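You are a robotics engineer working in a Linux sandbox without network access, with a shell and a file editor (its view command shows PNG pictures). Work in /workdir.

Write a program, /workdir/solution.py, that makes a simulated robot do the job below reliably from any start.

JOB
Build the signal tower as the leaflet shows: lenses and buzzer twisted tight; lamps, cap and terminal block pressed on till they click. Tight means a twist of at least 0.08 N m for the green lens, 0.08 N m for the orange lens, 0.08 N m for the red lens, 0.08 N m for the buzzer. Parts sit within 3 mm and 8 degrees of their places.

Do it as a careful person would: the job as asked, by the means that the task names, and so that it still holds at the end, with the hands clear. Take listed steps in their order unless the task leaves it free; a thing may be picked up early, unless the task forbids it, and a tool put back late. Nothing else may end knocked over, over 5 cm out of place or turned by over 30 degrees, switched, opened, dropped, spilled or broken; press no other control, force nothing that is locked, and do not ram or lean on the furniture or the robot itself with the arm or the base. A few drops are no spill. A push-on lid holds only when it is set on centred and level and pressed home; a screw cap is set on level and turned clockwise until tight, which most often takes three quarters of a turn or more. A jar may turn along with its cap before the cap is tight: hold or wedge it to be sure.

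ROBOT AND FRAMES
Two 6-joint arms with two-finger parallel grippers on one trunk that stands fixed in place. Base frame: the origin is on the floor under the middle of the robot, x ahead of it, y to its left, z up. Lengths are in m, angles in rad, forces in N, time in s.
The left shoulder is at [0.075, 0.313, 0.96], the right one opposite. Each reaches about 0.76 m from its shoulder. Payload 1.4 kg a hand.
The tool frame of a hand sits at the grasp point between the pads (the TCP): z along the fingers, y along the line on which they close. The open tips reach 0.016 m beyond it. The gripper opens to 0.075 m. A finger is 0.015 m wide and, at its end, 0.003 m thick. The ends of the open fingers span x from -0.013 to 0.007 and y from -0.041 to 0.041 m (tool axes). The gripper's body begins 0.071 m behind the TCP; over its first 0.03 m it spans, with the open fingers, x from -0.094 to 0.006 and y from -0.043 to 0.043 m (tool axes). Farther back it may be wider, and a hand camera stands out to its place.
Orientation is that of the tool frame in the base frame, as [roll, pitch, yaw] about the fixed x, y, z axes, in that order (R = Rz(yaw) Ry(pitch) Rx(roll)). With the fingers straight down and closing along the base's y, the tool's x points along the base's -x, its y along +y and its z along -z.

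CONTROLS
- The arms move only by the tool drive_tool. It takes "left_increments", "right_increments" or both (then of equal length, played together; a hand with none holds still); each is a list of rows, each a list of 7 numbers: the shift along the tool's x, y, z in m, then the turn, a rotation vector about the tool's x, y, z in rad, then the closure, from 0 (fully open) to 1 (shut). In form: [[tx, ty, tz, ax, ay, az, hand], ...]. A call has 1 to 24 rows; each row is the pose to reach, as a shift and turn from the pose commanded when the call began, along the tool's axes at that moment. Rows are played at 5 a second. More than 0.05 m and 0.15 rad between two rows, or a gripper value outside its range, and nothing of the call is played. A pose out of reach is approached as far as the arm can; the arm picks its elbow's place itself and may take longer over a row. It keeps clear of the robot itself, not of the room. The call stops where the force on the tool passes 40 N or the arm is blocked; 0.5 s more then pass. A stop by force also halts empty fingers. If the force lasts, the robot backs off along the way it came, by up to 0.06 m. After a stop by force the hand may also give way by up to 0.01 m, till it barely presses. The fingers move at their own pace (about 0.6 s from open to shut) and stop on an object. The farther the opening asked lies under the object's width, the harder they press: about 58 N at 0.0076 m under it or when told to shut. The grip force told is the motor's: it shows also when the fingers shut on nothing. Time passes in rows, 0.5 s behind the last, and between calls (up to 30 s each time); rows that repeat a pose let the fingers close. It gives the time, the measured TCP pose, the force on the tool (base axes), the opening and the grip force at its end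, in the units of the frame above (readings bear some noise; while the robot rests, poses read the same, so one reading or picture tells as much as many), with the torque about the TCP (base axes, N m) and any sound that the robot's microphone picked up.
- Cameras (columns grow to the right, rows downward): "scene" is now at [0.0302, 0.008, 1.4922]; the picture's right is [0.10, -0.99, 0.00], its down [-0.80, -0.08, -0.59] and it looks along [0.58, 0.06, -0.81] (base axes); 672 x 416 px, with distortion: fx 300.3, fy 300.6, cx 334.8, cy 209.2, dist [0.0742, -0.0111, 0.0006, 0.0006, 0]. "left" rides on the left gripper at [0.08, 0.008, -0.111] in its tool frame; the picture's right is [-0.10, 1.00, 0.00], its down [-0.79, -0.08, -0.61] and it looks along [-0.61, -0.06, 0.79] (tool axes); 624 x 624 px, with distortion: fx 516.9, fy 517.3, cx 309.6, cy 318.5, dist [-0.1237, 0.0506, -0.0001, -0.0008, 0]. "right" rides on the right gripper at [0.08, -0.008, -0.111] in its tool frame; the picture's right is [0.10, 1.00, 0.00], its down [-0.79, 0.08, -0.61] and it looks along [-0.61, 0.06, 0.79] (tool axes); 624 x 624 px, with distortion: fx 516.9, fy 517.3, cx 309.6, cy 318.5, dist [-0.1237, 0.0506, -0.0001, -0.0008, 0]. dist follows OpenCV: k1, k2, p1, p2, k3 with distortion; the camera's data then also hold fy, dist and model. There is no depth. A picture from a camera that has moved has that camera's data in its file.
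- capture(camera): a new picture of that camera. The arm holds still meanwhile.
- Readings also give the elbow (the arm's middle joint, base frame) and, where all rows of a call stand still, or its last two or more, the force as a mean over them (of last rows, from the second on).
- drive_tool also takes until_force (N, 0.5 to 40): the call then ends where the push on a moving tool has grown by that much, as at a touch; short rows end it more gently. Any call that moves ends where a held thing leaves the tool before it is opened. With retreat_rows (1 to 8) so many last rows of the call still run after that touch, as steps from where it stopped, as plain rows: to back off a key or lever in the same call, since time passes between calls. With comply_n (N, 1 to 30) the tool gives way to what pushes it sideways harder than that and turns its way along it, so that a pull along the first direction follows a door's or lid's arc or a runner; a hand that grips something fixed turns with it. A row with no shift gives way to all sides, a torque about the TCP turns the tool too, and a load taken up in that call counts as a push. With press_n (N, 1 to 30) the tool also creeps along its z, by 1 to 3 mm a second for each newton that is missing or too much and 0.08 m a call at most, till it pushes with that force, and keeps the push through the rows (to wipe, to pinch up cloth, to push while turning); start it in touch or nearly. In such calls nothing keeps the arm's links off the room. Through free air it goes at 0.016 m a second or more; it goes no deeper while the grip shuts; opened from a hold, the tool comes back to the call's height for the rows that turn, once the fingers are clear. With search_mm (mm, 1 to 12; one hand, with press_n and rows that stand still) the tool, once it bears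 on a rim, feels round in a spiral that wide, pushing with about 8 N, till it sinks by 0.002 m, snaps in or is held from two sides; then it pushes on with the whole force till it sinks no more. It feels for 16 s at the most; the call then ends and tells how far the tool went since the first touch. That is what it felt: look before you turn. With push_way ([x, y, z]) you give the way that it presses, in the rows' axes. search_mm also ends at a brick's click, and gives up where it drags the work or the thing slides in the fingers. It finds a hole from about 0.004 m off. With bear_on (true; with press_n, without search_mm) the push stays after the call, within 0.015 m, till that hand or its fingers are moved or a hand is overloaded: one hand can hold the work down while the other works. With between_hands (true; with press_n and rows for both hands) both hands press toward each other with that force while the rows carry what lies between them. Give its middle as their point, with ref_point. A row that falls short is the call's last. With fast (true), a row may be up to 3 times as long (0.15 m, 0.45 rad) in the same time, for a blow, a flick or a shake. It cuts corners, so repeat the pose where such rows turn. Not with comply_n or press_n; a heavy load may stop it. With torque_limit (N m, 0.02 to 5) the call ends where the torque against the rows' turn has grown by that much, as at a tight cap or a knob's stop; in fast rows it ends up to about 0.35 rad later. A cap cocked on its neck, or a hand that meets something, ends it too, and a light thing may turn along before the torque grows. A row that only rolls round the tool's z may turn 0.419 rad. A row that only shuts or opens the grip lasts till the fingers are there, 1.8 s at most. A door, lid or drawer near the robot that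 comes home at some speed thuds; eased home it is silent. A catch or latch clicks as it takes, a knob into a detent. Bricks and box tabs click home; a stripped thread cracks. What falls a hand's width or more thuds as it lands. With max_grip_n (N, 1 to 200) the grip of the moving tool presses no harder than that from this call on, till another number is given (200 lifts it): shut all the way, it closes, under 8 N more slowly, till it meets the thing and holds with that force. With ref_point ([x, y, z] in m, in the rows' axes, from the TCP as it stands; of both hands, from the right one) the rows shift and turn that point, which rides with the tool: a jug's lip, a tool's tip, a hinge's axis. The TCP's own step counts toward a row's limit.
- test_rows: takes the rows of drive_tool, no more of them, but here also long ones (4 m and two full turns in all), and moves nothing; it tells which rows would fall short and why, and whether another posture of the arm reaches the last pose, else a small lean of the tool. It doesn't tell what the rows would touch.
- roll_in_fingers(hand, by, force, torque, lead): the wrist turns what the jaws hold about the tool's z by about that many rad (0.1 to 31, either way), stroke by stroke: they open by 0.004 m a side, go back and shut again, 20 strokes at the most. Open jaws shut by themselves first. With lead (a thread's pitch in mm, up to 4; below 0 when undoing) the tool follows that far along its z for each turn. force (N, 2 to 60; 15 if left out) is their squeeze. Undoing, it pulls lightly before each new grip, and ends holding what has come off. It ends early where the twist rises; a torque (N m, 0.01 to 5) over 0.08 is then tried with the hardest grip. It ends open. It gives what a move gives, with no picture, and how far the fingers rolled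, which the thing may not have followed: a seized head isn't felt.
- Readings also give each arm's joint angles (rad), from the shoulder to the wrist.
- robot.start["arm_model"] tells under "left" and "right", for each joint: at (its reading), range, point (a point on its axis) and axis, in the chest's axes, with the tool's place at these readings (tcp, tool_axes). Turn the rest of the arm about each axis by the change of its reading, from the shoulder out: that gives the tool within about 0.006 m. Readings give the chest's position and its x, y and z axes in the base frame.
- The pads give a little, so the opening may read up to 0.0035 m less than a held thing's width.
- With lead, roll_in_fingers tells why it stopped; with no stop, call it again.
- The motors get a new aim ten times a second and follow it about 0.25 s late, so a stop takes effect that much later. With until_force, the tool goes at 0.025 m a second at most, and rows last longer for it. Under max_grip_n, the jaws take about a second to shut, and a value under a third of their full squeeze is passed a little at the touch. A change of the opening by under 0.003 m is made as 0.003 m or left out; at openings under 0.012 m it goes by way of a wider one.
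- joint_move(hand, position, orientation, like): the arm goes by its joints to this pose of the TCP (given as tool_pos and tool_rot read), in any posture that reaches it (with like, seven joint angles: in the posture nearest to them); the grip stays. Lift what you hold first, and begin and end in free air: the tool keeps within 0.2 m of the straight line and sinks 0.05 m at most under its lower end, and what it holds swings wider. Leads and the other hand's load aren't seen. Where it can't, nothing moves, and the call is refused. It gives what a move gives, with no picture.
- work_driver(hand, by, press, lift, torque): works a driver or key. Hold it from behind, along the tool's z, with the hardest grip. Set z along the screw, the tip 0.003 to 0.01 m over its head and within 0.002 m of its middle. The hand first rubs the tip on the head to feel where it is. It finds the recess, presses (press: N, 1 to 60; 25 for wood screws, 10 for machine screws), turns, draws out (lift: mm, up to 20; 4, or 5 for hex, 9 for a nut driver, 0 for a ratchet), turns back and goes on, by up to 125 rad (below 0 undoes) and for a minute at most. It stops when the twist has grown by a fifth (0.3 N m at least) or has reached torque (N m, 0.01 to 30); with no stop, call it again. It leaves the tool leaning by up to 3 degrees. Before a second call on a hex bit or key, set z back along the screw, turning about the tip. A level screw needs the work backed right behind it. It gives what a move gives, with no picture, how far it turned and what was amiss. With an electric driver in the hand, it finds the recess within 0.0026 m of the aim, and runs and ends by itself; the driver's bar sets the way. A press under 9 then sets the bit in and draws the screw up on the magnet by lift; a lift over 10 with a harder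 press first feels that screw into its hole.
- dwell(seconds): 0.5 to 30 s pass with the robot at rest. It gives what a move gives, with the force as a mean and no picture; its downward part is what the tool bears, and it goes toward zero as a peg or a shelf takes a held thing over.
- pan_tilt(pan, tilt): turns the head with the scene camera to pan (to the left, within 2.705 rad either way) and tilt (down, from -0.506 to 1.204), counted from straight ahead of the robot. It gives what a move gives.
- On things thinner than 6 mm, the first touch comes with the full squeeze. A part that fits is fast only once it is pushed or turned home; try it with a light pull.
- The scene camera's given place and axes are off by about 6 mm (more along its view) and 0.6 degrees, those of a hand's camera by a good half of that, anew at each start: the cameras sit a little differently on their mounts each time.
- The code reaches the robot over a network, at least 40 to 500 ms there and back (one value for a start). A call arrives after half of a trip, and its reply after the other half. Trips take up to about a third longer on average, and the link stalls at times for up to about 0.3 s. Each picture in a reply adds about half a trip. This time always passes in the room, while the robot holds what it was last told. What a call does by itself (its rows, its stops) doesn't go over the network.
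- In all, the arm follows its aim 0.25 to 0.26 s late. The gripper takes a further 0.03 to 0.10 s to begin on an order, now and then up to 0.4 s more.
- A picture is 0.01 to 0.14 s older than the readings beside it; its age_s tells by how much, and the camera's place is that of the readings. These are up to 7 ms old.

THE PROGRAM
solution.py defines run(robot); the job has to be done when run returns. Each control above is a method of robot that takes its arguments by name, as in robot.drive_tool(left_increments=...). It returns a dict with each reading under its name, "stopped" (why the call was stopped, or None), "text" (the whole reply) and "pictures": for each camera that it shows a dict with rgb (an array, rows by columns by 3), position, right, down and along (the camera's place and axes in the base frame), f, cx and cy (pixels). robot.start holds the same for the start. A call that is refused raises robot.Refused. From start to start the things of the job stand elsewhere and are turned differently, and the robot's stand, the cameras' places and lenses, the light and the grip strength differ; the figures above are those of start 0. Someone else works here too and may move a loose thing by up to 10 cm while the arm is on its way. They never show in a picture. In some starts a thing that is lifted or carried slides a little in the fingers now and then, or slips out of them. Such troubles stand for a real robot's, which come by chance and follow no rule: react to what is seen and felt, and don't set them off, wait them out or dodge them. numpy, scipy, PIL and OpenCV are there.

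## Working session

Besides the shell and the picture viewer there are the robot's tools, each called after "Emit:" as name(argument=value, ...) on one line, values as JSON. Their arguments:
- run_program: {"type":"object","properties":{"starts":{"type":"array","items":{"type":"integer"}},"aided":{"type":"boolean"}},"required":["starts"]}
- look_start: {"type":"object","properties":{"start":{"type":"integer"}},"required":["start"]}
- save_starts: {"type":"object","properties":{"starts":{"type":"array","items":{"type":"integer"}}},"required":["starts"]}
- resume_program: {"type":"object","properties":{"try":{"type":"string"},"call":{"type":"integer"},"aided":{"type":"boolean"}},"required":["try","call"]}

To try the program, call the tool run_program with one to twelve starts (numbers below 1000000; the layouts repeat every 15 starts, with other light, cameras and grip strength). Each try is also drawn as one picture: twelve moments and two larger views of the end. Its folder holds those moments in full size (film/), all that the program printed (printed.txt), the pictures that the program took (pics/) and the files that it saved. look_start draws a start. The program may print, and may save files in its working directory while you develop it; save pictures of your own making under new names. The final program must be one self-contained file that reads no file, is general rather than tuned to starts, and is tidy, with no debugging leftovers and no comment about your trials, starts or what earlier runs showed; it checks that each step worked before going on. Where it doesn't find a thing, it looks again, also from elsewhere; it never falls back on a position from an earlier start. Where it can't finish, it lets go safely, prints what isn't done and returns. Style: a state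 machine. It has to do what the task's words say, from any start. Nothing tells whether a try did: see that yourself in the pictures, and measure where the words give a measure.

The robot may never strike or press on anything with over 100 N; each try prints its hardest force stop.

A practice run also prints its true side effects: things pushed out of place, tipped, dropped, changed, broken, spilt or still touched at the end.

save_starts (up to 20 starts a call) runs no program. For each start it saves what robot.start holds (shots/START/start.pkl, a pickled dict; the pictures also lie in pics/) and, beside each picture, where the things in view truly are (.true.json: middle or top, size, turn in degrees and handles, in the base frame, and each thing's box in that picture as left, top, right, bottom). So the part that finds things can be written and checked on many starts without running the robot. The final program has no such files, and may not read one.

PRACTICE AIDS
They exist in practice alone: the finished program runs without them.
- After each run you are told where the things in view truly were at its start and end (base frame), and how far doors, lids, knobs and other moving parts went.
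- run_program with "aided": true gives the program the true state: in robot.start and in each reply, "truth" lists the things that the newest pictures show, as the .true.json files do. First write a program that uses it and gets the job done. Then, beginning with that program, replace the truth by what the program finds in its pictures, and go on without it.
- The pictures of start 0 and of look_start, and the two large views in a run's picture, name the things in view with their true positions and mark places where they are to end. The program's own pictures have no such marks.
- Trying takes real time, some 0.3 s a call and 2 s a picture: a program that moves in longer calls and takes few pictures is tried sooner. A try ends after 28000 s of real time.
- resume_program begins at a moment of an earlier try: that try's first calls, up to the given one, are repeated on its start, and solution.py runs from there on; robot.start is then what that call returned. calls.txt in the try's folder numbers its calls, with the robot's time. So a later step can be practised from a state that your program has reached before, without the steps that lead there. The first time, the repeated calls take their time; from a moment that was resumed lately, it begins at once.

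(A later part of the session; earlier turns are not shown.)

View /workdir/tmp/all0.png

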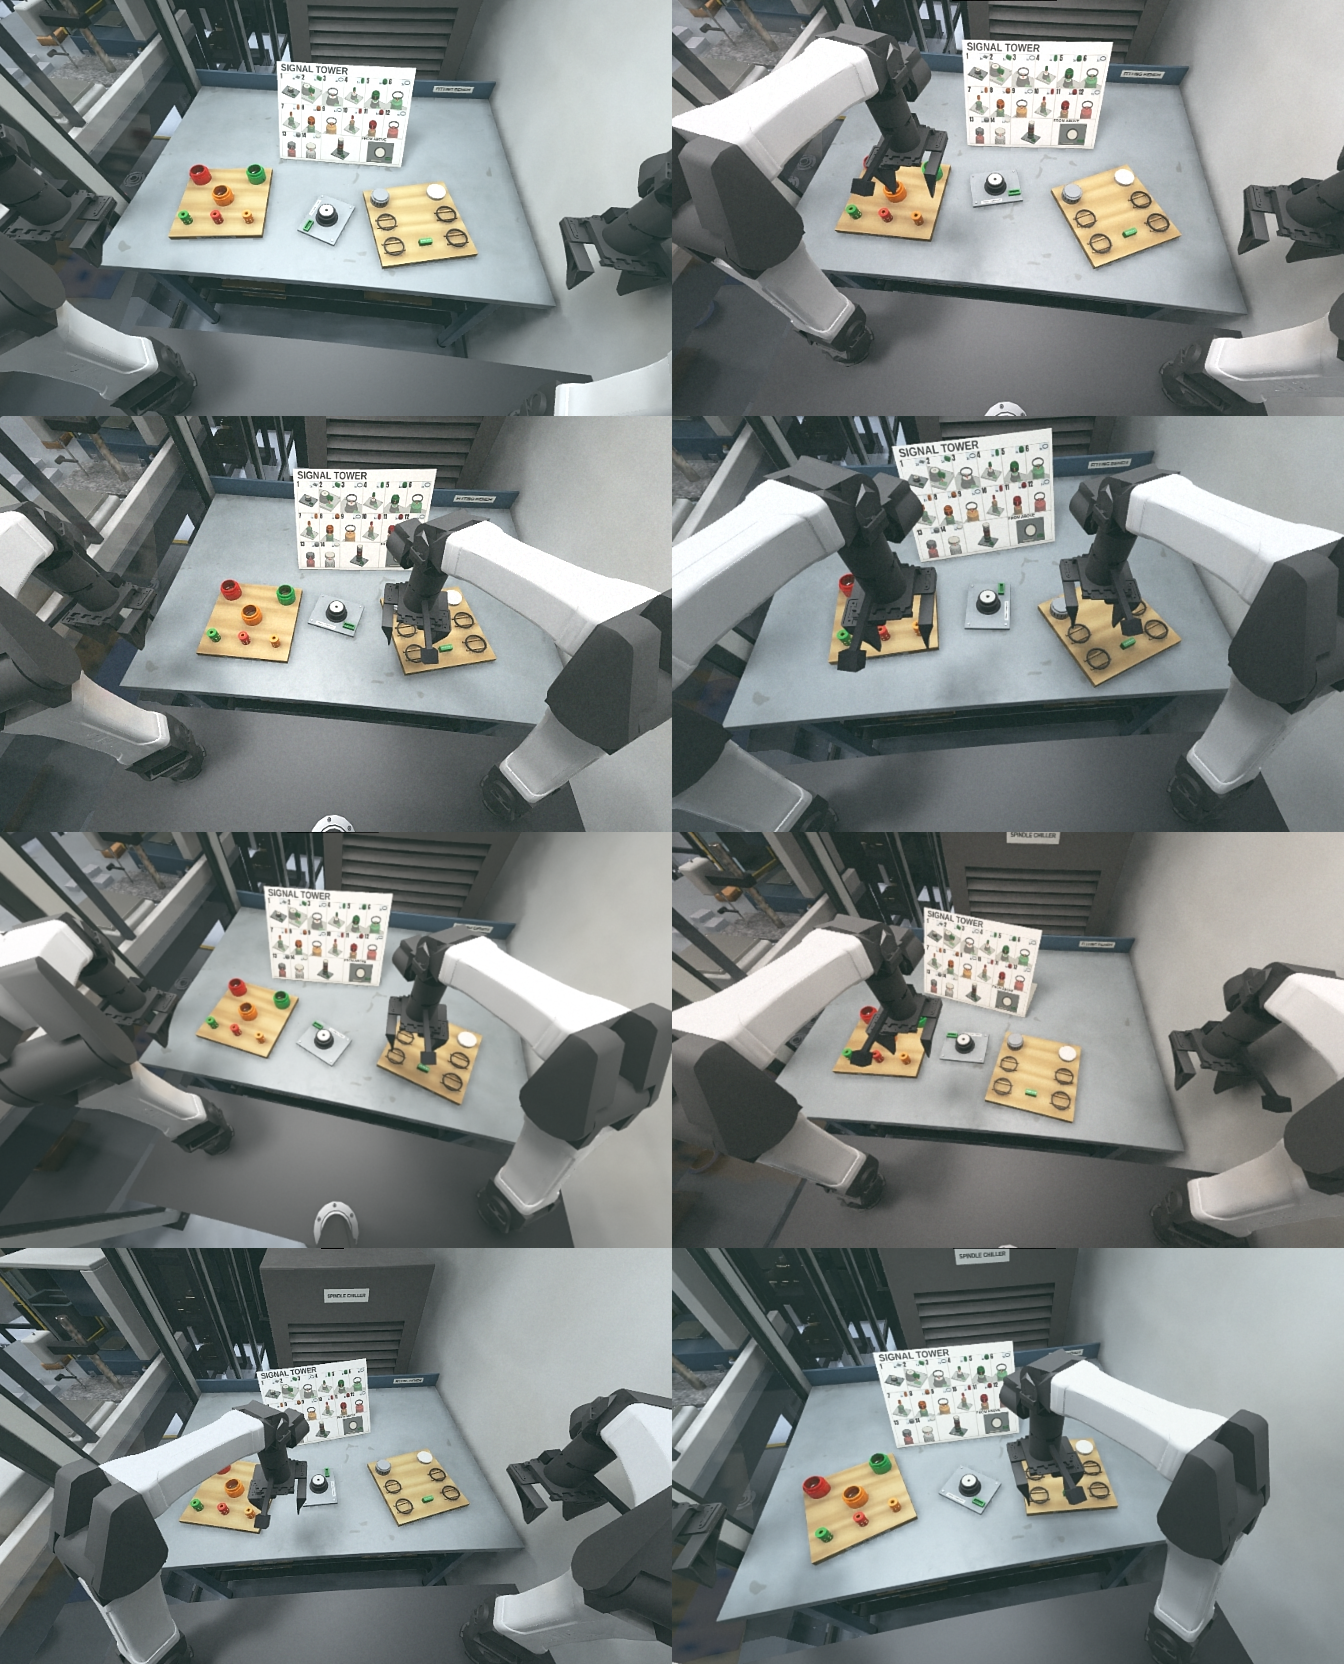

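View /workdir/tmp/all1.png

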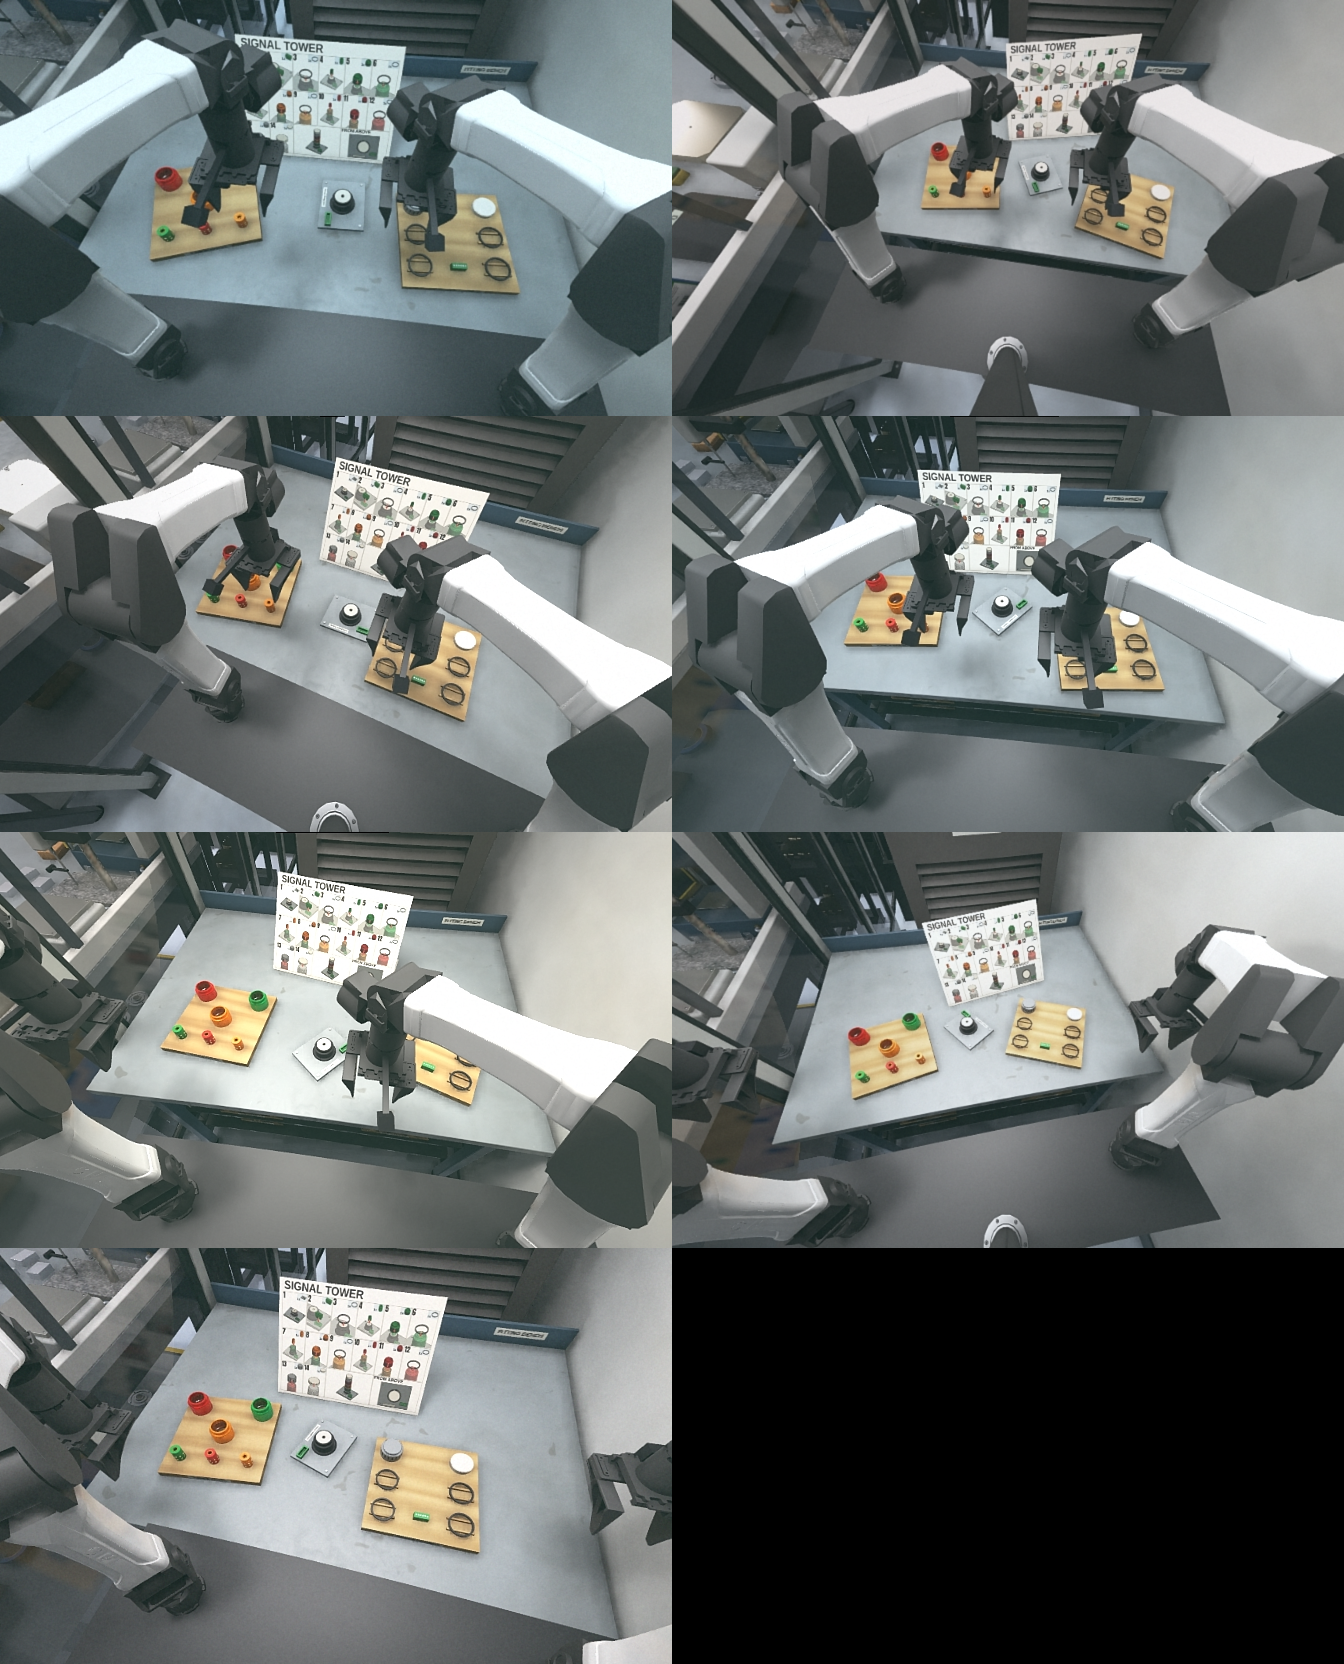

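```bash
cd /workdir; cat > solution.py <<'EOF'
import numpy as np, pickle
from scipy.spatial.transform import Rotation as Rot
def tool_R(yaw=0.0, pitch=0.0):
    R0=np.diag([-1.,1,-1])
    return Rot.from_euler('z',yaw).as_matrix()@Rot.from_euler('y',-pitch).as_matrix()@R0
def run(robot):
    def jm(h,p,R):
        try:
            r=robot.joint_move(hand=h,position=list(map(float,p)),orientation=Rot.from_matrix(R).as_euler('xyz').tolist())
            print(r['text']); print(list(r.keys()))
        except robot.Refused as e:
            print('refused',e)
    def cap(c):
        r=robot.capture(camera=c); print('cap',c,r['time'],list(r['pictures'].keys()))
    jm('left',[0.45,0.2,0.98],tool_R(0,0.3))
    jm('left',[0.62,0.05,0.95],tool_R(-0.1,0.5)); cap('left'); cap('scene')
    jm('left',[0.68,0.10,0.97],tool_R(-0.1,0.5)); cap('left')
    jm('left',[0.68,0.10,0.89],tool_R(-0.1,0.5)); cap('left')
    jm('left',[0.66,-0.06,0.89],tool_R(-0.1,0.5)); cap('left')
    jm('left',[0.66,-0.06,0.97],tool_R(-0.1,0.5)); cap('left')
    jm('left',[0.528,0.088,0.9],tool_R(0,0)); cap('left')
    jm('left',[0.528,0.088,0.83],tool_R(0,0)); cap('left')
    jm('left',[0.48,0.4,0.9],tool_R(0,0)); cap('left')
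    jm('left',[0.483,0.4,0.83],tool_R(0,0)); cap('left')
    jm('left',[0.563,0.409,0.84],tool_R(0,0)); cap('left')
    jm('right',[0.48,-0.18,0.9],tool_R(0,0)); cap('right')
    jm('right',[0.461,-0.192,0.81],tool_R(0,0)); cap('right')
    jm('right',[0.517,-0.088,0.81],tool_R(0,0)); cap('right')
    jm('right',[0.6,-0.067,0.83],tool_R(0,0)); cap('right')
    jm('right',[0.643,-0.238,0.83],tool_R(0,0)); cap('right')
    r=robot.drive_tool(right_increments=[[0,0,-0.04,0,0,0,0],[0,0,-0.08,0,0,0,0]]); print(r['text']); print(list(r.keys()), list(r['pictures'].keys()))
    r=robot.test_rows(right_increments=[[0,0,-0.04,0,0,0,0],[0,0,-0.5,0,0,0,0]]); print(r['text']); print(list(r.keys()))
EOF
```

```text
(no output)
```

Emit:
run_program(starts=[0], aided=true)

```text
start 0: the program crashed; ended at 2 s after 3 calls; force stops 0; side effects: none; picture: runs/002_start0/film.png
truly, at the start (base frame, m): tower foot middle [0.528, 0.088, 0.765], turned 159.0 degrees; joint ring middle [0.44, -0.107, 0.769], turned -76.0 degrees; joint ring middle [0.483, -0.278, 0.769], turned -76.0 degrees; joint ring middle [0.517, -0.088, 0.769], turned -76.0 degrees; joint ring middle [0.561, -0.258, 0.769], turned -76.0 degrees; green lamp middle [0.474, 0.488, 0.774], turned -84.0 degrees; green lens middle [0.657, 0.33, 0.781], turned -84.0 degrees; orange lamp middle [0.492, 0.313, 0.774], turned -84.0 degrees; orange lens middle [0.563, 0.409, 0.781], turned -84.0 degrees; red lamp middle [0.483, 0.4, 0.774], turned -84.0 degrees; red lens middle [0.638, 0.505, 0.781], turned -84.0 degrees; buzzer middle [0.6, -0.067, 0.776], turned -76.0 degrees; tower cap middle [0.643, -0.238, 0.767], turned -76.0 degrees; terminal block middle [0.461, -0.192, 0.765],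 turned -76.0 degrees; tower fittings board middle [0.539, -0.173, 0.753], turned -76.0 degrees; tower parts board middle [0.563, 0.409, 0.75], turned -84.0 degrees
truly, at the end (base frame, m): tower foot middle [0.528, 0.088, 0.765], turned 159.0 degrees; joint ring middle [0.44, -0.107, 0.769], turned -76.0 degrees; joint ring middle [0.483, -0.278, 0.769], turned -76.0 degrees; joint ring middle [0.517, -0.088, 0.769], turned -76.0 degrees; joint ring middle [0.561, -0.258, 0.769], turned -76.0 degrees; green lamp middle [0.474, 0.488, 0.774], turned -84.0 degrees; green lens middle [0.657, 0.33, 0.781], turned -84.0 degrees; orange lamp middle [0.492, 0.313, 0.774], turned -84.0 degrees; orange lens middle [0.563, 0.409, 0.781], turned -84.0 degrees; red lamp middle [0.483, 0.4, 0.774], turned -84.0 degrees; red lens middle [0.638, 0.505, 0.781], turned -84.0 degrees; buzzer middle [0.6, -0.067, 0.776], turned -76.0 degrees; tower cap middle [0.643, -0.238, 0.767], turned -76.0 degrees; terminal block middle [0.461, -0.192, 0.765], turned -76.0 degrees; tower parts board middle [0.563, 0.409, 0.75], turned -84.0 degrees; tower fittings board middle [0.539, -0.173, 0.753], turned -76.0 degrees
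time: 1.5
left_tool_pos: [0.45, 0.1973, 0.9811]
left_tool_rot: [-3.134, 0.305, 3.138]
left_wrist_force: [4.6, -1.5, 1.5]
left_ft_torque: [0.02, 0.03, -0.04]
left_grip_width: 0.0749
left_grip_force: 0.1
left_joint angles: [0.26, 0.398, 0.0, 1.333, 1.114, 1.641, 0.244]
left_elbow: [0.1778, 0.2691, 1.2031]
right_tool_pos: [0.2859, -0.4261, 0.9646]
right_tool_rot: [-3.129, 0.002, 3.139]
right_wrist_force: [0.7, 0.3, 0.1]
right_ft_torque: [0.0, 0.0, -0.01]
right_grip_width: 0.0749
right_grip_force: 0.0
right_joint angles: [-0.431, 0.094, 0.0, 1.789, 1.253, 1.581, -0.429]
right_elbow: [0.1009, -0.3191, 1.2232]
chest position: [-0.0001, -0.0001, 0.9601]
chest axes: [[1.0, -0.0001, 0.0], [0.0001, 1.0, 0.0001], [0.0, -0.0001, 1.0]]
head pan, tilt: [0.105, 0.942]
['stopped', 'text', 'time', 'left_tool_pos', 'left_tool_rot', 'left_wrist_force', 'left_ft_torque', 'left_grip_width', 'left_grip_force', 'left_joint angles', 'left_elbow', 'right_tool_pos', 'right_tool_rot', 'right_wrist_force', 'right_ft_torque', 'right_grip_width', 'right_grip_force', 'right_joint angles', 'right_elbow', 'chest position', 'chest axes', 'head pan, tilt', 'truth', 'pictures']
refused it found no way there; nothing moved
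Traceback (most recent call last):
  File "solution.py", line 16, in run
    jm('left',[0.62,0.05,0.95],tool_R(-0.1,0.5)); cap('left'); cap('scene')
                                                  ~~~^^^^^^^^
  File "solution.py", line 14, in cap
    r=robot.capture(camera=c); print('cap',c,r['time'],list(r['pictures'].keys()))
                                             ~^^^^^^^^
KeyError: 'time'
```

```bash
cd /workdir; ls -R runs/002_start0 | head -40; cat runs/002_start0/calls.txt; cat > kin.py <<'EOF'
import numpy as np, pickle
from scipy.spatial.transform import Rotation as Rot
def tool_R(yaw=0.0, pitch=0.0):
    R0=np.diag([-1.,1,-1])
    return Rot.from_euler('z',yaw).as_matrix()@Rot.from_euler('y',-pitch).as_matrix()@R0
IDX=[0,1,3,4,5,6]
class Arm:
    def __init__(s,start,h):
        m=start['arm_model'][h]
        s.at=np.array(m['at'])[IDX]; s.rng=np.array(m['range'])[IDX]
        c=np.array(start['chest position']); A=np.array(start['chest axes']).T
        s.pt=np.array(m['point'])[IDX]@A.T+c; s.ax=np.array(m['axis'])[IDX]@A.T
        s.ax/=np.linalg.norm(s.ax,axis=1)[:,None]
        s.tcp=A@np.array(m['tcp'])+c; s.R=A@np.array(m['tool_axes']).T
        s.R=Rot.from_matrix(s.R).as_matrix()
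    def fk(s,q,full=False):
        R=np.eye(3); t=np.zeros(3); P=[];Ax=[]
        for i in range(6):
            P.append(R@s.pt[i]+t); Ax.append(R@s.ax[i])
            Ri=Rot.from_rotvec(s.ax[i]*(q[i]-s.at[i])).as_matrix()
            t=t+R@(s.pt[i]-Ri@s.pt[i]); R=R@Ri
        p=R@s.tcp+t; Rt=R@s.R
        if full: return p,Rt,np.array(P),np.array(Ax)
        return p,Rt
    def jac(s,q):
        p,R,P,A=s.fk(q,True)
        return np.vstack([np.cross(A,p-P).T,A.T])
    def ik(s,p,R,q0=None,clip=True):
        q=np.array(s.at if q0 is None else q0,float)
        for it in range(80):
            pp,RR=s.fk(q); e=np.r_[p-pp,0.3*Rot.from_matrix(R@RR.T).as_rotvec()]
            if np.linalg.norm(e)<1e-5: break
            J=s.jac(q); J[3:]*=0.3
            dq=J.T@np.linalg.solve(J@J.T+1e-5*np.eye(6),e)
            q=q+dq*min(1,0.4/np.abs(dq).max())
            if clip: q=np.clip(q,s.rng[:,0],s.rng[:,1])
        return q,np.linalg.norm(e)
if __name__=='__main__':
    s=pickle.load(open('shots/0/start.pkl','rb'))
    np.set_printoptions(precision=3,suppress=True,linewidth=150)
    L=Arm(s,'left');Rr=Arm(s,'right')
    print(L.fk(np.array([0.26, 0.398, 1.333, 1.114, 1.641, 0.244])))
    print(L.fk(np.zeros(6)+[0,0,1.5708,0,1.5708,0],True))
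    for z in [0.78,0.85,0.92,1.0,1.05]:
        for pitch in [0,0.3,0.6]:
            out=[]
            for r in np.arange(0.2,0.8,0.01):
                q,e=L.ik(np.array([0.06+r,0.3,z]),tool_R(0,pitch))
                if e<1e-4: out.append(r)
            print(z,pitch,out[0].round(2),out[-1].round(2))
EOF
python3 kin.py
```

```text
runs/002_start0:
calls.txt
film
film.png
pics
printed.txt
solution.py

runs/002_start0/film:
00_0s.png
01_0s.png
02_0s.png
03_0s.png
04_0s.png
05_0s.png
06_2s.png
07_2s.png
08_2s.png
09_2s.png
10_2s.png
11_2s.png

runs/002_start0/pics:
000_left.json
000_left.png
000_right.json
000_right.png
000_scene.json
000_scene.png
003_left.json
003_left.png
1 1.5 s joint_move
2 1.7 s capture
(array([0.45 , 0.197, 0.981]), array([[-0.954,  0.007,  0.3  ],
       [ 0.005,  1.   , -0.007],
       [-0.3  , -0.006, -0.954]]))
(array([0.565, 0.3  , 1.24 ]), array([[ 0.,  0.,  1.],
       [-0.,  1., -0.],
       [-1., -0.,  0.]]), array([[0.06 , 0.3  , 0.919],
       [0.08 , 0.3  , 0.96 ],
       [0.08 , 0.3  , 1.224],
       [0.325, 0.3  , 1.284],
       [0.399, 0.3  , 1.324],
       [0.434, 0.3  , 1.284]]), array([[ 0.,  0., -1.],
       [ 0.,  1.,  0.],
       [ 0.,  1.,  0.],
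       [ 0.,  1.,  0.],
       [-0.,  0.,  1.],
       [-1.,  0., -0.]]))
0.78 0 0.2 0.48
0.78 0.3 0.2 0.56
0.78 0.6 0.2 0.63
0.85 0 0.2 0.47
0.85 0.3 0.2 0.54
0.85 0.6 0.2 0.62
0.92 0 0.2 0.44
0.92 0.3 0.2 0.52
0.92 0.6 0.2 0.6
1.0 0 0.2 0.35
1.0 0.3 0.2 0.47
1.0 0.6 0.2 0.56Traceback (most recent call last):
  File "/workdir/kin.py", line 50, in <module>
    print(z,pitch,out[0].round(2),out[-1].round(2))
                  ~~~^^^
IndexError: list index out of range
```

```bash
cd /workdir; cat > vis.py <<'EOF'
import numpy as np, cv2, json
def load(path):
    c=json.load(open(path+'.json')); c={k:(np.array(v) if isinstance(v,list) else v) for k,v in c.items()}
    c['rgb']=cv2.imread(path+'.png')[:,:,::-1].copy(); return c
def K(c): return np.array([[c['f'],0,c['cx']],[0,c['fy'],c['cy']],[0,0,1.]])
def Rc(c): return np.array([c['right'],c['down'],c['along']]).T
def rays(c,px):
    u=cv2.undistortPoints(np.array(px,float).reshape(-1,1,2),K(c),np.array(c['dist'],float)).reshape(-1,2)
    return np.c_[u,np.ones(len(u))]@Rc(c).T
def onplane(c,px,z):
    d=rays(c,px); t=(z-c['position'][2])/d[:,2]; return c['position']+d*t[:,None]
def proj(c,P):
    X=(np.array(P,float).reshape(-1,3)-c['position'])@Rc(c)
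    return cv2.projectPoints(X,np.zeros(3),np.zeros(3),K(c),np.array(c['dist'],float))[0].reshape(-1,2)
EOF
python3 -c "
from vis import *; from kin import *
np.set_printoptions(precision=3,suppress=True)
c=load('shots/0/pics/000_scene')
print(onplane(c,[[280,159],[402,167]],0.74)); 
for z in (0.9,0.95,1.0): print(onplane(c,[[277,61],[416,68]],z))
s=pickle.load(open('shots/0/start.pkl','rb'));L=Arm(s,'left');R=Arm(s,'right')
for p,y,pi in [([0.66,0.12,0.98],-0.1,1.0),([0.68,0.12,0.9],-0.1,1.0),([0.66,-0.04,0.9],-0.3,1.0),([0.66,-0.04,0.98],-0.3,1.1),([0.528,0.088,0.9],-0.4,0.5),([0.528,0.088,0.82],-0.4,0.5),([0.563,0.409,0.83],0,0.5)]:
    print(L.ik(np.array(p),tool_R(y,pi)))
for p,y,pi in [([0.66,-0.04,0.9],0.1,1.0),([0.66,-0.04,0.98],0.1,1.1),([0.6,-0.067,0.83],0.3,0.6),([0.643,-0.238,0.83],0.1,0.6)]:
    print(R.ik(np.array(p),tool_R(y,pi)))
"
```

```text
[[ 0.771  0.279  0.74 ]
 [ 0.776 -0.145  0.74 ]]
[[ 1.109  0.336  0.9  ]
 [ 1.113 -0.172  0.9  ]]
[[ 1.018  0.309  0.95 ]
 [ 1.021 -0.157  0.95 ]]
[[ 0.927  0.281  1.   ]
 [ 0.93  -0.141  1.   ]]
(array([0.334, 0.745, 1.092, 0.318, 1.768, 0.128]), np.float64(2.4719364799848164e-08))
(array([0.322, 0.888, 1.159, 0.106, 1.757, 0.121]), np.float64(2.1075124405179621e-07))
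(array([0.558, 1.169, 0.625, 0.364, 1.788, 0.142]), np.float64(5.002459199786808e-07))
(array([0.564, 1.063, 0.585, 0.407, 1.806, 0.122]), np.float64(3.983846955276703e-07))
(array([0.427, 0.685, 1.254, 0.702, 1.584, 0.024]), np.float64(1.1764953981994783e-06))
(array([0.427, 0.773, 1.432, 0.436, 1.584, 0.024]), np.float64(3.536824925570245e-06))
(array([-0.232,  0.768,  1.398,  0.487,  1.46 , -0.204]), np.float64(1.6064142886303714e-07))
(array([0.474, 0.953, 1.033, 0.188, 1.883, 0.209]), np.float64(4.533969010378113e-06))
(array([0.482, 0.838, 0.998, 0.236, 1.909, 0.18 ]), np.float64(2.09662274298512e-06))
(array([0.419, 1.   , 1.008, 0.537, 1.638, 0.098]), np.float64(6.412571184314879e-07))
(array([0.107, 0.988, 1.032, 0.522, 1.574, 0.005]), np.float64(1.3722611229724616e-06))
```

```bash
cd /workdir; cat > solution.py <<'EOF'
import numpy as np, pickle
from scipy.spatial.transform import Rotation as Rot
def tool_R(yaw=0.0, pitch=0.0):
    R0=np.diag([-1.,1,-1])
    return Rot.from_euler('z',yaw).as_matrix()@Rot.from_euler('y',-pitch).as_matrix()@R0
def run(robot):
    def jm(h,p,R):
        try:
            r=robot.joint_move(hand=h,position=list(map(float,p)),orientation=Rot.from_matrix(R).as_euler('xyz').tolist())
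            print(r['time'],p,r[h+'_tool_pos'],r[h+'_wrist_force'],r['stopped'])
        except robot.Refused as e:
            print('refused',e)
    def cap(c):
        r=robot.capture(camera=c)
    jm('left',[0.5,0.2,0.98],tool_R(0,0.5))
    jm('left',[0.70,0.16,0.98],tool_R(-0.1,1.0)); cap('left')
    jm('left',[0.72,0.16,0.87],tool_R(-0.1,1.0)); cap('left')
    jm('left',[0.70,0.06,0.89],tool_R(-0.2,1.0)); cap('left')
    jm('left',[0.70,0.06,0.98],tool_R(-0.2,1.1)); cap('left')
    jm('left',[0.528,0.088,0.9],tool_R(-0.4,0.5)); cap('left')
    jm('left',[0.528,0.088,0.82],tool_R(-0.4,0.5)); cap('left')
    jm('left',[0.528,0.088,0.9],tool_R(-0.4,0.5))
    jm('left',[0.48,0.4,0.9],tool_R(0,0.4)); cap('left')
    jm('left',[0.483,0.4,0.82],tool_R(0,0.4)); cap('left')
    jm('left',[0.563,0.409,0.83],tool_R(0,0.5)); cap('left')
    jm('right',[0.5,-0.18,0.98],tool_R(0,0.6))
    jm('right',[0.70,-0.05,0.98],tool_R(0.2,1.0)); cap('right')
    jm('right',[0.72,-0.05,0.87],tool_R(0.2,1.0)); cap('right')
    jm('right',[0.48,-0.18,0.9],tool_R(0,0.3)); cap('right')
    jm('right',[0.461,-0.192,0.81],tool_R(0,0.3)); cap('right')
    jm('right',[0.517,-0.088,0.81],tool_R(0,0.5)); cap('right')
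    jm('right',[0.6,-0.067,0.83],tool_R(0.3,0.6)); cap('right')
    jm('right',[0.643,-0.238,0.82],tool_R(0,0.6)); cap('right')
    r=robot.drive_tool(right_increments=[[0,0,-0.04,0,0,0,0],[0,0,-0.08,0,0,0,0]]); print(r['text']); print(list(r.keys()), list(r['pictures'].keys()))
    r=robot.test_rows(right_increments=[[0,0,-0.04,0,0,0,0],[0,0,-0.5,0,0,0,0]]); print(r['text']); print(list(r.keys()))
EOF
```

```text
(no output)
```

Emit:
run_program(starts=[0], aided=true)

```text
start 0: the program ran to its end; ended at 24 s after 37 calls; force stops 0; side effects: none; picture: runs/003_start0/film.png
truly, at the start (base frame, m): tower foot middle [0.528, 0.088, 0.765], turned 159.0 degrees; joint ring middle [0.44, -0.107, 0.769], turned -76.0 degrees; joint ring middle [0.483, -0.278, 0.769], turned -76.0 degrees; joint ring middle [0.517, -0.088, 0.769], turned -76.0 degrees; joint ring middle [0.561, -0.258, 0.769], turned -76.0 degrees; green lamp middle [0.474, 0.488, 0.774], turned -84.0 degrees; green lens middle [0.657, 0.33, 0.781], turned -84.0 degrees; orange lamp middle [0.492, 0.313, 0.774], turned -84.0 degrees; orange lens middle [0.563, 0.409, 0.781], turned -84.0 degrees; red lamp middle [0.483, 0.4, 0.774], turned -84.0 degrees; red lens middle [0.638, 0.505, 0.781], turned -84.0 degrees; buzzer middle [0.6, -0.067, 0.776], turned -76.0 degrees; tower cap middle [0.643, -0.238, 0.767], turned -76.0 degrees; terminal block middle [0.461, -0.192, 0.765], turned -76.0 degrees; tower fittings board middle [0.539, -0.173, 0.753], turned -76.0 degrees; tower parts board middle [0.563, 0.409, 0.75], turned -84.0 degrees
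truly, at the end (base frame, m): tower foot middle [0.528, 0.088, 0.765], turned 159.0 degrees; joint ring middle [0.44, -0.107, 0.769], turned -76.0 degrees; joint ring middle [0.483, -0.278, 0.769], turned -76.0 degrees; joint ring middle [0.517, -0.088, 0.769], turned -76.0 degrees; joint ring middle [0.561, -0.258, 0.769], turned -76.0 degrees; green lamp middle [0.474, 0.488, 0.774], turned -84.0 degrees; green lens middle [0.657, 0.33, 0.781], turned -84.0 degrees; orange lamp middle [0.492, 0.313, 0.774], turned -84.0 degrees; orange lens middle [0.563, 0.409, 0.781], turned -84.0 degrees; red lamp middle [0.483, 0.4, 0.774], turned -84.0 degrees; red lens middle [0.638, 0.505, 0.781], turned -84.0 degrees; buzzer middle [0.6, -0.067, 0.776], turned -76.0 degrees; tower cap middle [0.643, -0.238, 0.767], turned -76.0 degrees; terminal block middle [0.461, -0.192, 0.765], turned -76.0 degrees; tower parts board middle [0.563, 0.409, 0.75], turned -84.0 degrees; tower fittings board middle [0.539, -0.173, 0.753], turned -76.0 degrees
None
8.1 [0.528, 0.088, 0.82] [0.5293, 0.0896, 0.821] [2.9, -2.1, 1.1] None
9.2 [0.528, 0.088, 0.9] [0.5288, 0.0892, 0.8998] [2.0, -1.2, -0.8] None
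10.4 [0.48, 0.4, 0.9] [0.482, 0.403, 0.8995] [3.4, 0.8, -0.1] None
11.5 [0.483, 0.4, 0.82] [0.4822, 0.4013, 0.8194] [-0.2, 1.4, 2.5] None
12.7 [0.563, 0.409, 0.83] [0.5618, 0.4102, 0.8313] [-10.7, -1.6, 0.1] None
14.1 [0.5, -0.18, 0.98] [0.499, -0.1778, 0.9813] [-8.1, -2.8, -2.7] None
refused it found no way there; nothing moved
15.9 [0.72, -0.05, 0.87] [0.7206, -0.0513, 0.8734] [-4.2, -2.2, 2.0] None
17.6 [0.48, -0.18, 0.9] [0.481, -0.18, 0.8982] [1.9, 0.8, -0.8] None
18.7 [0.461, -0.192, 0.81] [0.4631, -0.1917, 0.8114] [2.1, 1.1, 1.2] None
19.9 [0.517, -0.088, 0.81] [0.5168, -0.0865, 0.8119] [-5.2, -2.8, 0.4] None
21.1 [0.6, -0.067, 0.83] [0.6001, -0.0667, 0.8317] [-10.1, -3.5, 0.2] None
22.3 [0.643, -0.238, 0.82] [0.6459, -0.2487, 0.8229] [8.6, -0.8, -0.4] None
time: 23.4
left_tool_pos: [0.5626, 0.4102, 0.8314]
left_tool_rot: [3.138, 0.501, -3.14]
left_wrist_force: [-1.5, 0.3, 0.2]
left_ft_torque: [0.02, -0.03, 0.02]
left_grip_width: 0.0749
left_grip_force: 0.0
left_joint angles: [-0.234, 0.764, 0.0, 1.398, 0.489, 1.463, -0.204]
left_elbow: [0.2569, 0.347, 1.151]
right_tool_pos: [0.5997, -0.238, 0.8872]
right_tool_rot: [3.14, 0.607, -3.138]
right_wrist_force: [6.3, 1.3, 0.4]
right_ft_torque: [0.06, -0.07, 0.03]
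right_grip_width: 0.0749
right_grip_force: 0.1
right_joint angles: [0.127, 0.726, 0.0, 1.276, 0.536, 1.641, 0.101]
right_elbow: [0.2539, -0.2749, 1.1579]
right joints allow a turn about the tool's z of: [1.92, -2.094]
chest position: [-0.0001, -0.0, 0.9601]
chest axes: [[1.0, 0.0, 0.0], [0.0, 1.0, 0.0], [0.0, 0.0, 1.0]]
head pan, tilt: [0.105, 0.942]
['stopped', 'text', 'time', 'left_tool_pos', 'left_tool_rot', 'left_wrist_force', 'left_ft_torque', 'left_grip_width', 'left_grip_force', 'left_joint angles', 'left_elbow', 'right_tool_pos', 'right_tool_rot', 'right_wrist_force', 'right_ft_torque', 'right_grip_width', 'right_grip_force', 'right_joint angles', 'right_elbow', "right joints allow a turn about the tool's z of", 'chest position', 'chest axes', 'head pan, tilt', 'truth', 'pictures'] []
right hand would fall short: row 2 (row 2: joint 4 at its end (1 is at the shoulder); short by 0.148 m and 0.0 rad; no clear posture reaches the last pose from here; it does with the tool turned by [0.0, -0.524, 0.0] rad about the base axes)
['stopped', 'text', 'right hand would fall short', 'truth', 'pictures']
```

```bash
cd /workdir; head -8 runs/003_start0/printed.txt; ls runs/003_start0/pics | grep png | tr '\n' ' '; cat > mont.py <<'EOF'
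import sys,cv2,numpy as np
# mont.py out cols scale rot files...
out,cols,sc,rot=sys.argv[1],int(sys.argv[2]),float(sys.argv[3]),int(sys.argv[4])
ims=[]
for f in sys.argv[5:]:
    im=cv2.imread(f)
    if rot and im.shape[0]==im.shape[1]: im=im[::-1,::-1].copy()
    im=cv2.resize(im,None,fx=sc,fy=sc,interpolation=cv2.INTER_AREA if sc<1 else cv2.INTER_CUBIC)
    cv2.putText(im,f.split('/')[-1][:-4],(3,14),0,0.5,(255,0,255),1); ims.append(im)
H=max(i.shape[0] for i in ims);W=max(i.shape[1] for i in ims)
ims=[np.pad(i,((0,H-i.shape[0]),(0,W-i.shape[1]),(0,0))) for i in ims]
while len(ims)%cols: ims.append(ims[0]*0)
cv2.imwrite(out,np.vstack([np.hstack(ims[i:i+cols]) for i in range(0,len(ims),cols)]))
EOF
f=($(ls runs/003_start0/pics/*.png | grep -v 000_)); python3 mont.py tmp/a.png 2 1 1 ${f[@]:0:4}; python3 mont.py tmp/b.png 2 1 1 ${f[@]:4:4};python3 mont.py tmp/c.png 2 1 1 ${f[@]:10:6}
```

```text
1.4 [0.5, 0.2, 0.98] [0.4995, 0.197, 0.9823] [-6.7, 1.5, -3.3] None
2.6 [0.7, 0.16, 0.98] [0.6989, 0.1588, 0.981] [7.3, -2.5, 2.2] None
3.6 [0.72, 0.16, 0.87] [0.7166, 0.1602, 0.8597] [-1.6, 0.2, 0.6] None
4.7 [0.7, 0.06, 0.89] [0.6991, 0.0532, 0.8989] [-6.9, 2.6, -0.3] None
5.8 [0.7, 0.06, 0.98] [0.7003, 0.0599, 0.9794] [-3.1, 1.7, -2.1] None
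7.0 [0.528, 0.088, 0.9] [0.5293, 0.089, 0.8984] [9.3, -5.3, 0.9] None
8.1 [0.528, 0.088, 0.82] [0.5293, 0.0896, 0.821] [2.9, -2.1, 1.1] None
9.2 [0.528, 0.088, 0.9] [0.5288, 0.0892, 0.8998] [2.0, -1.2, -0.8] None
000_left.png 000_right.png 000_scene.png 003_left.png 005_left.png 007_left.png 010_left.png 012_left.png 014_left.png 017_left.png 020_left.png 022_left.png 025_right.png 027_right.png 030_right.png 032_right.png 034_right.png 036_right.png 038_right.png 
```

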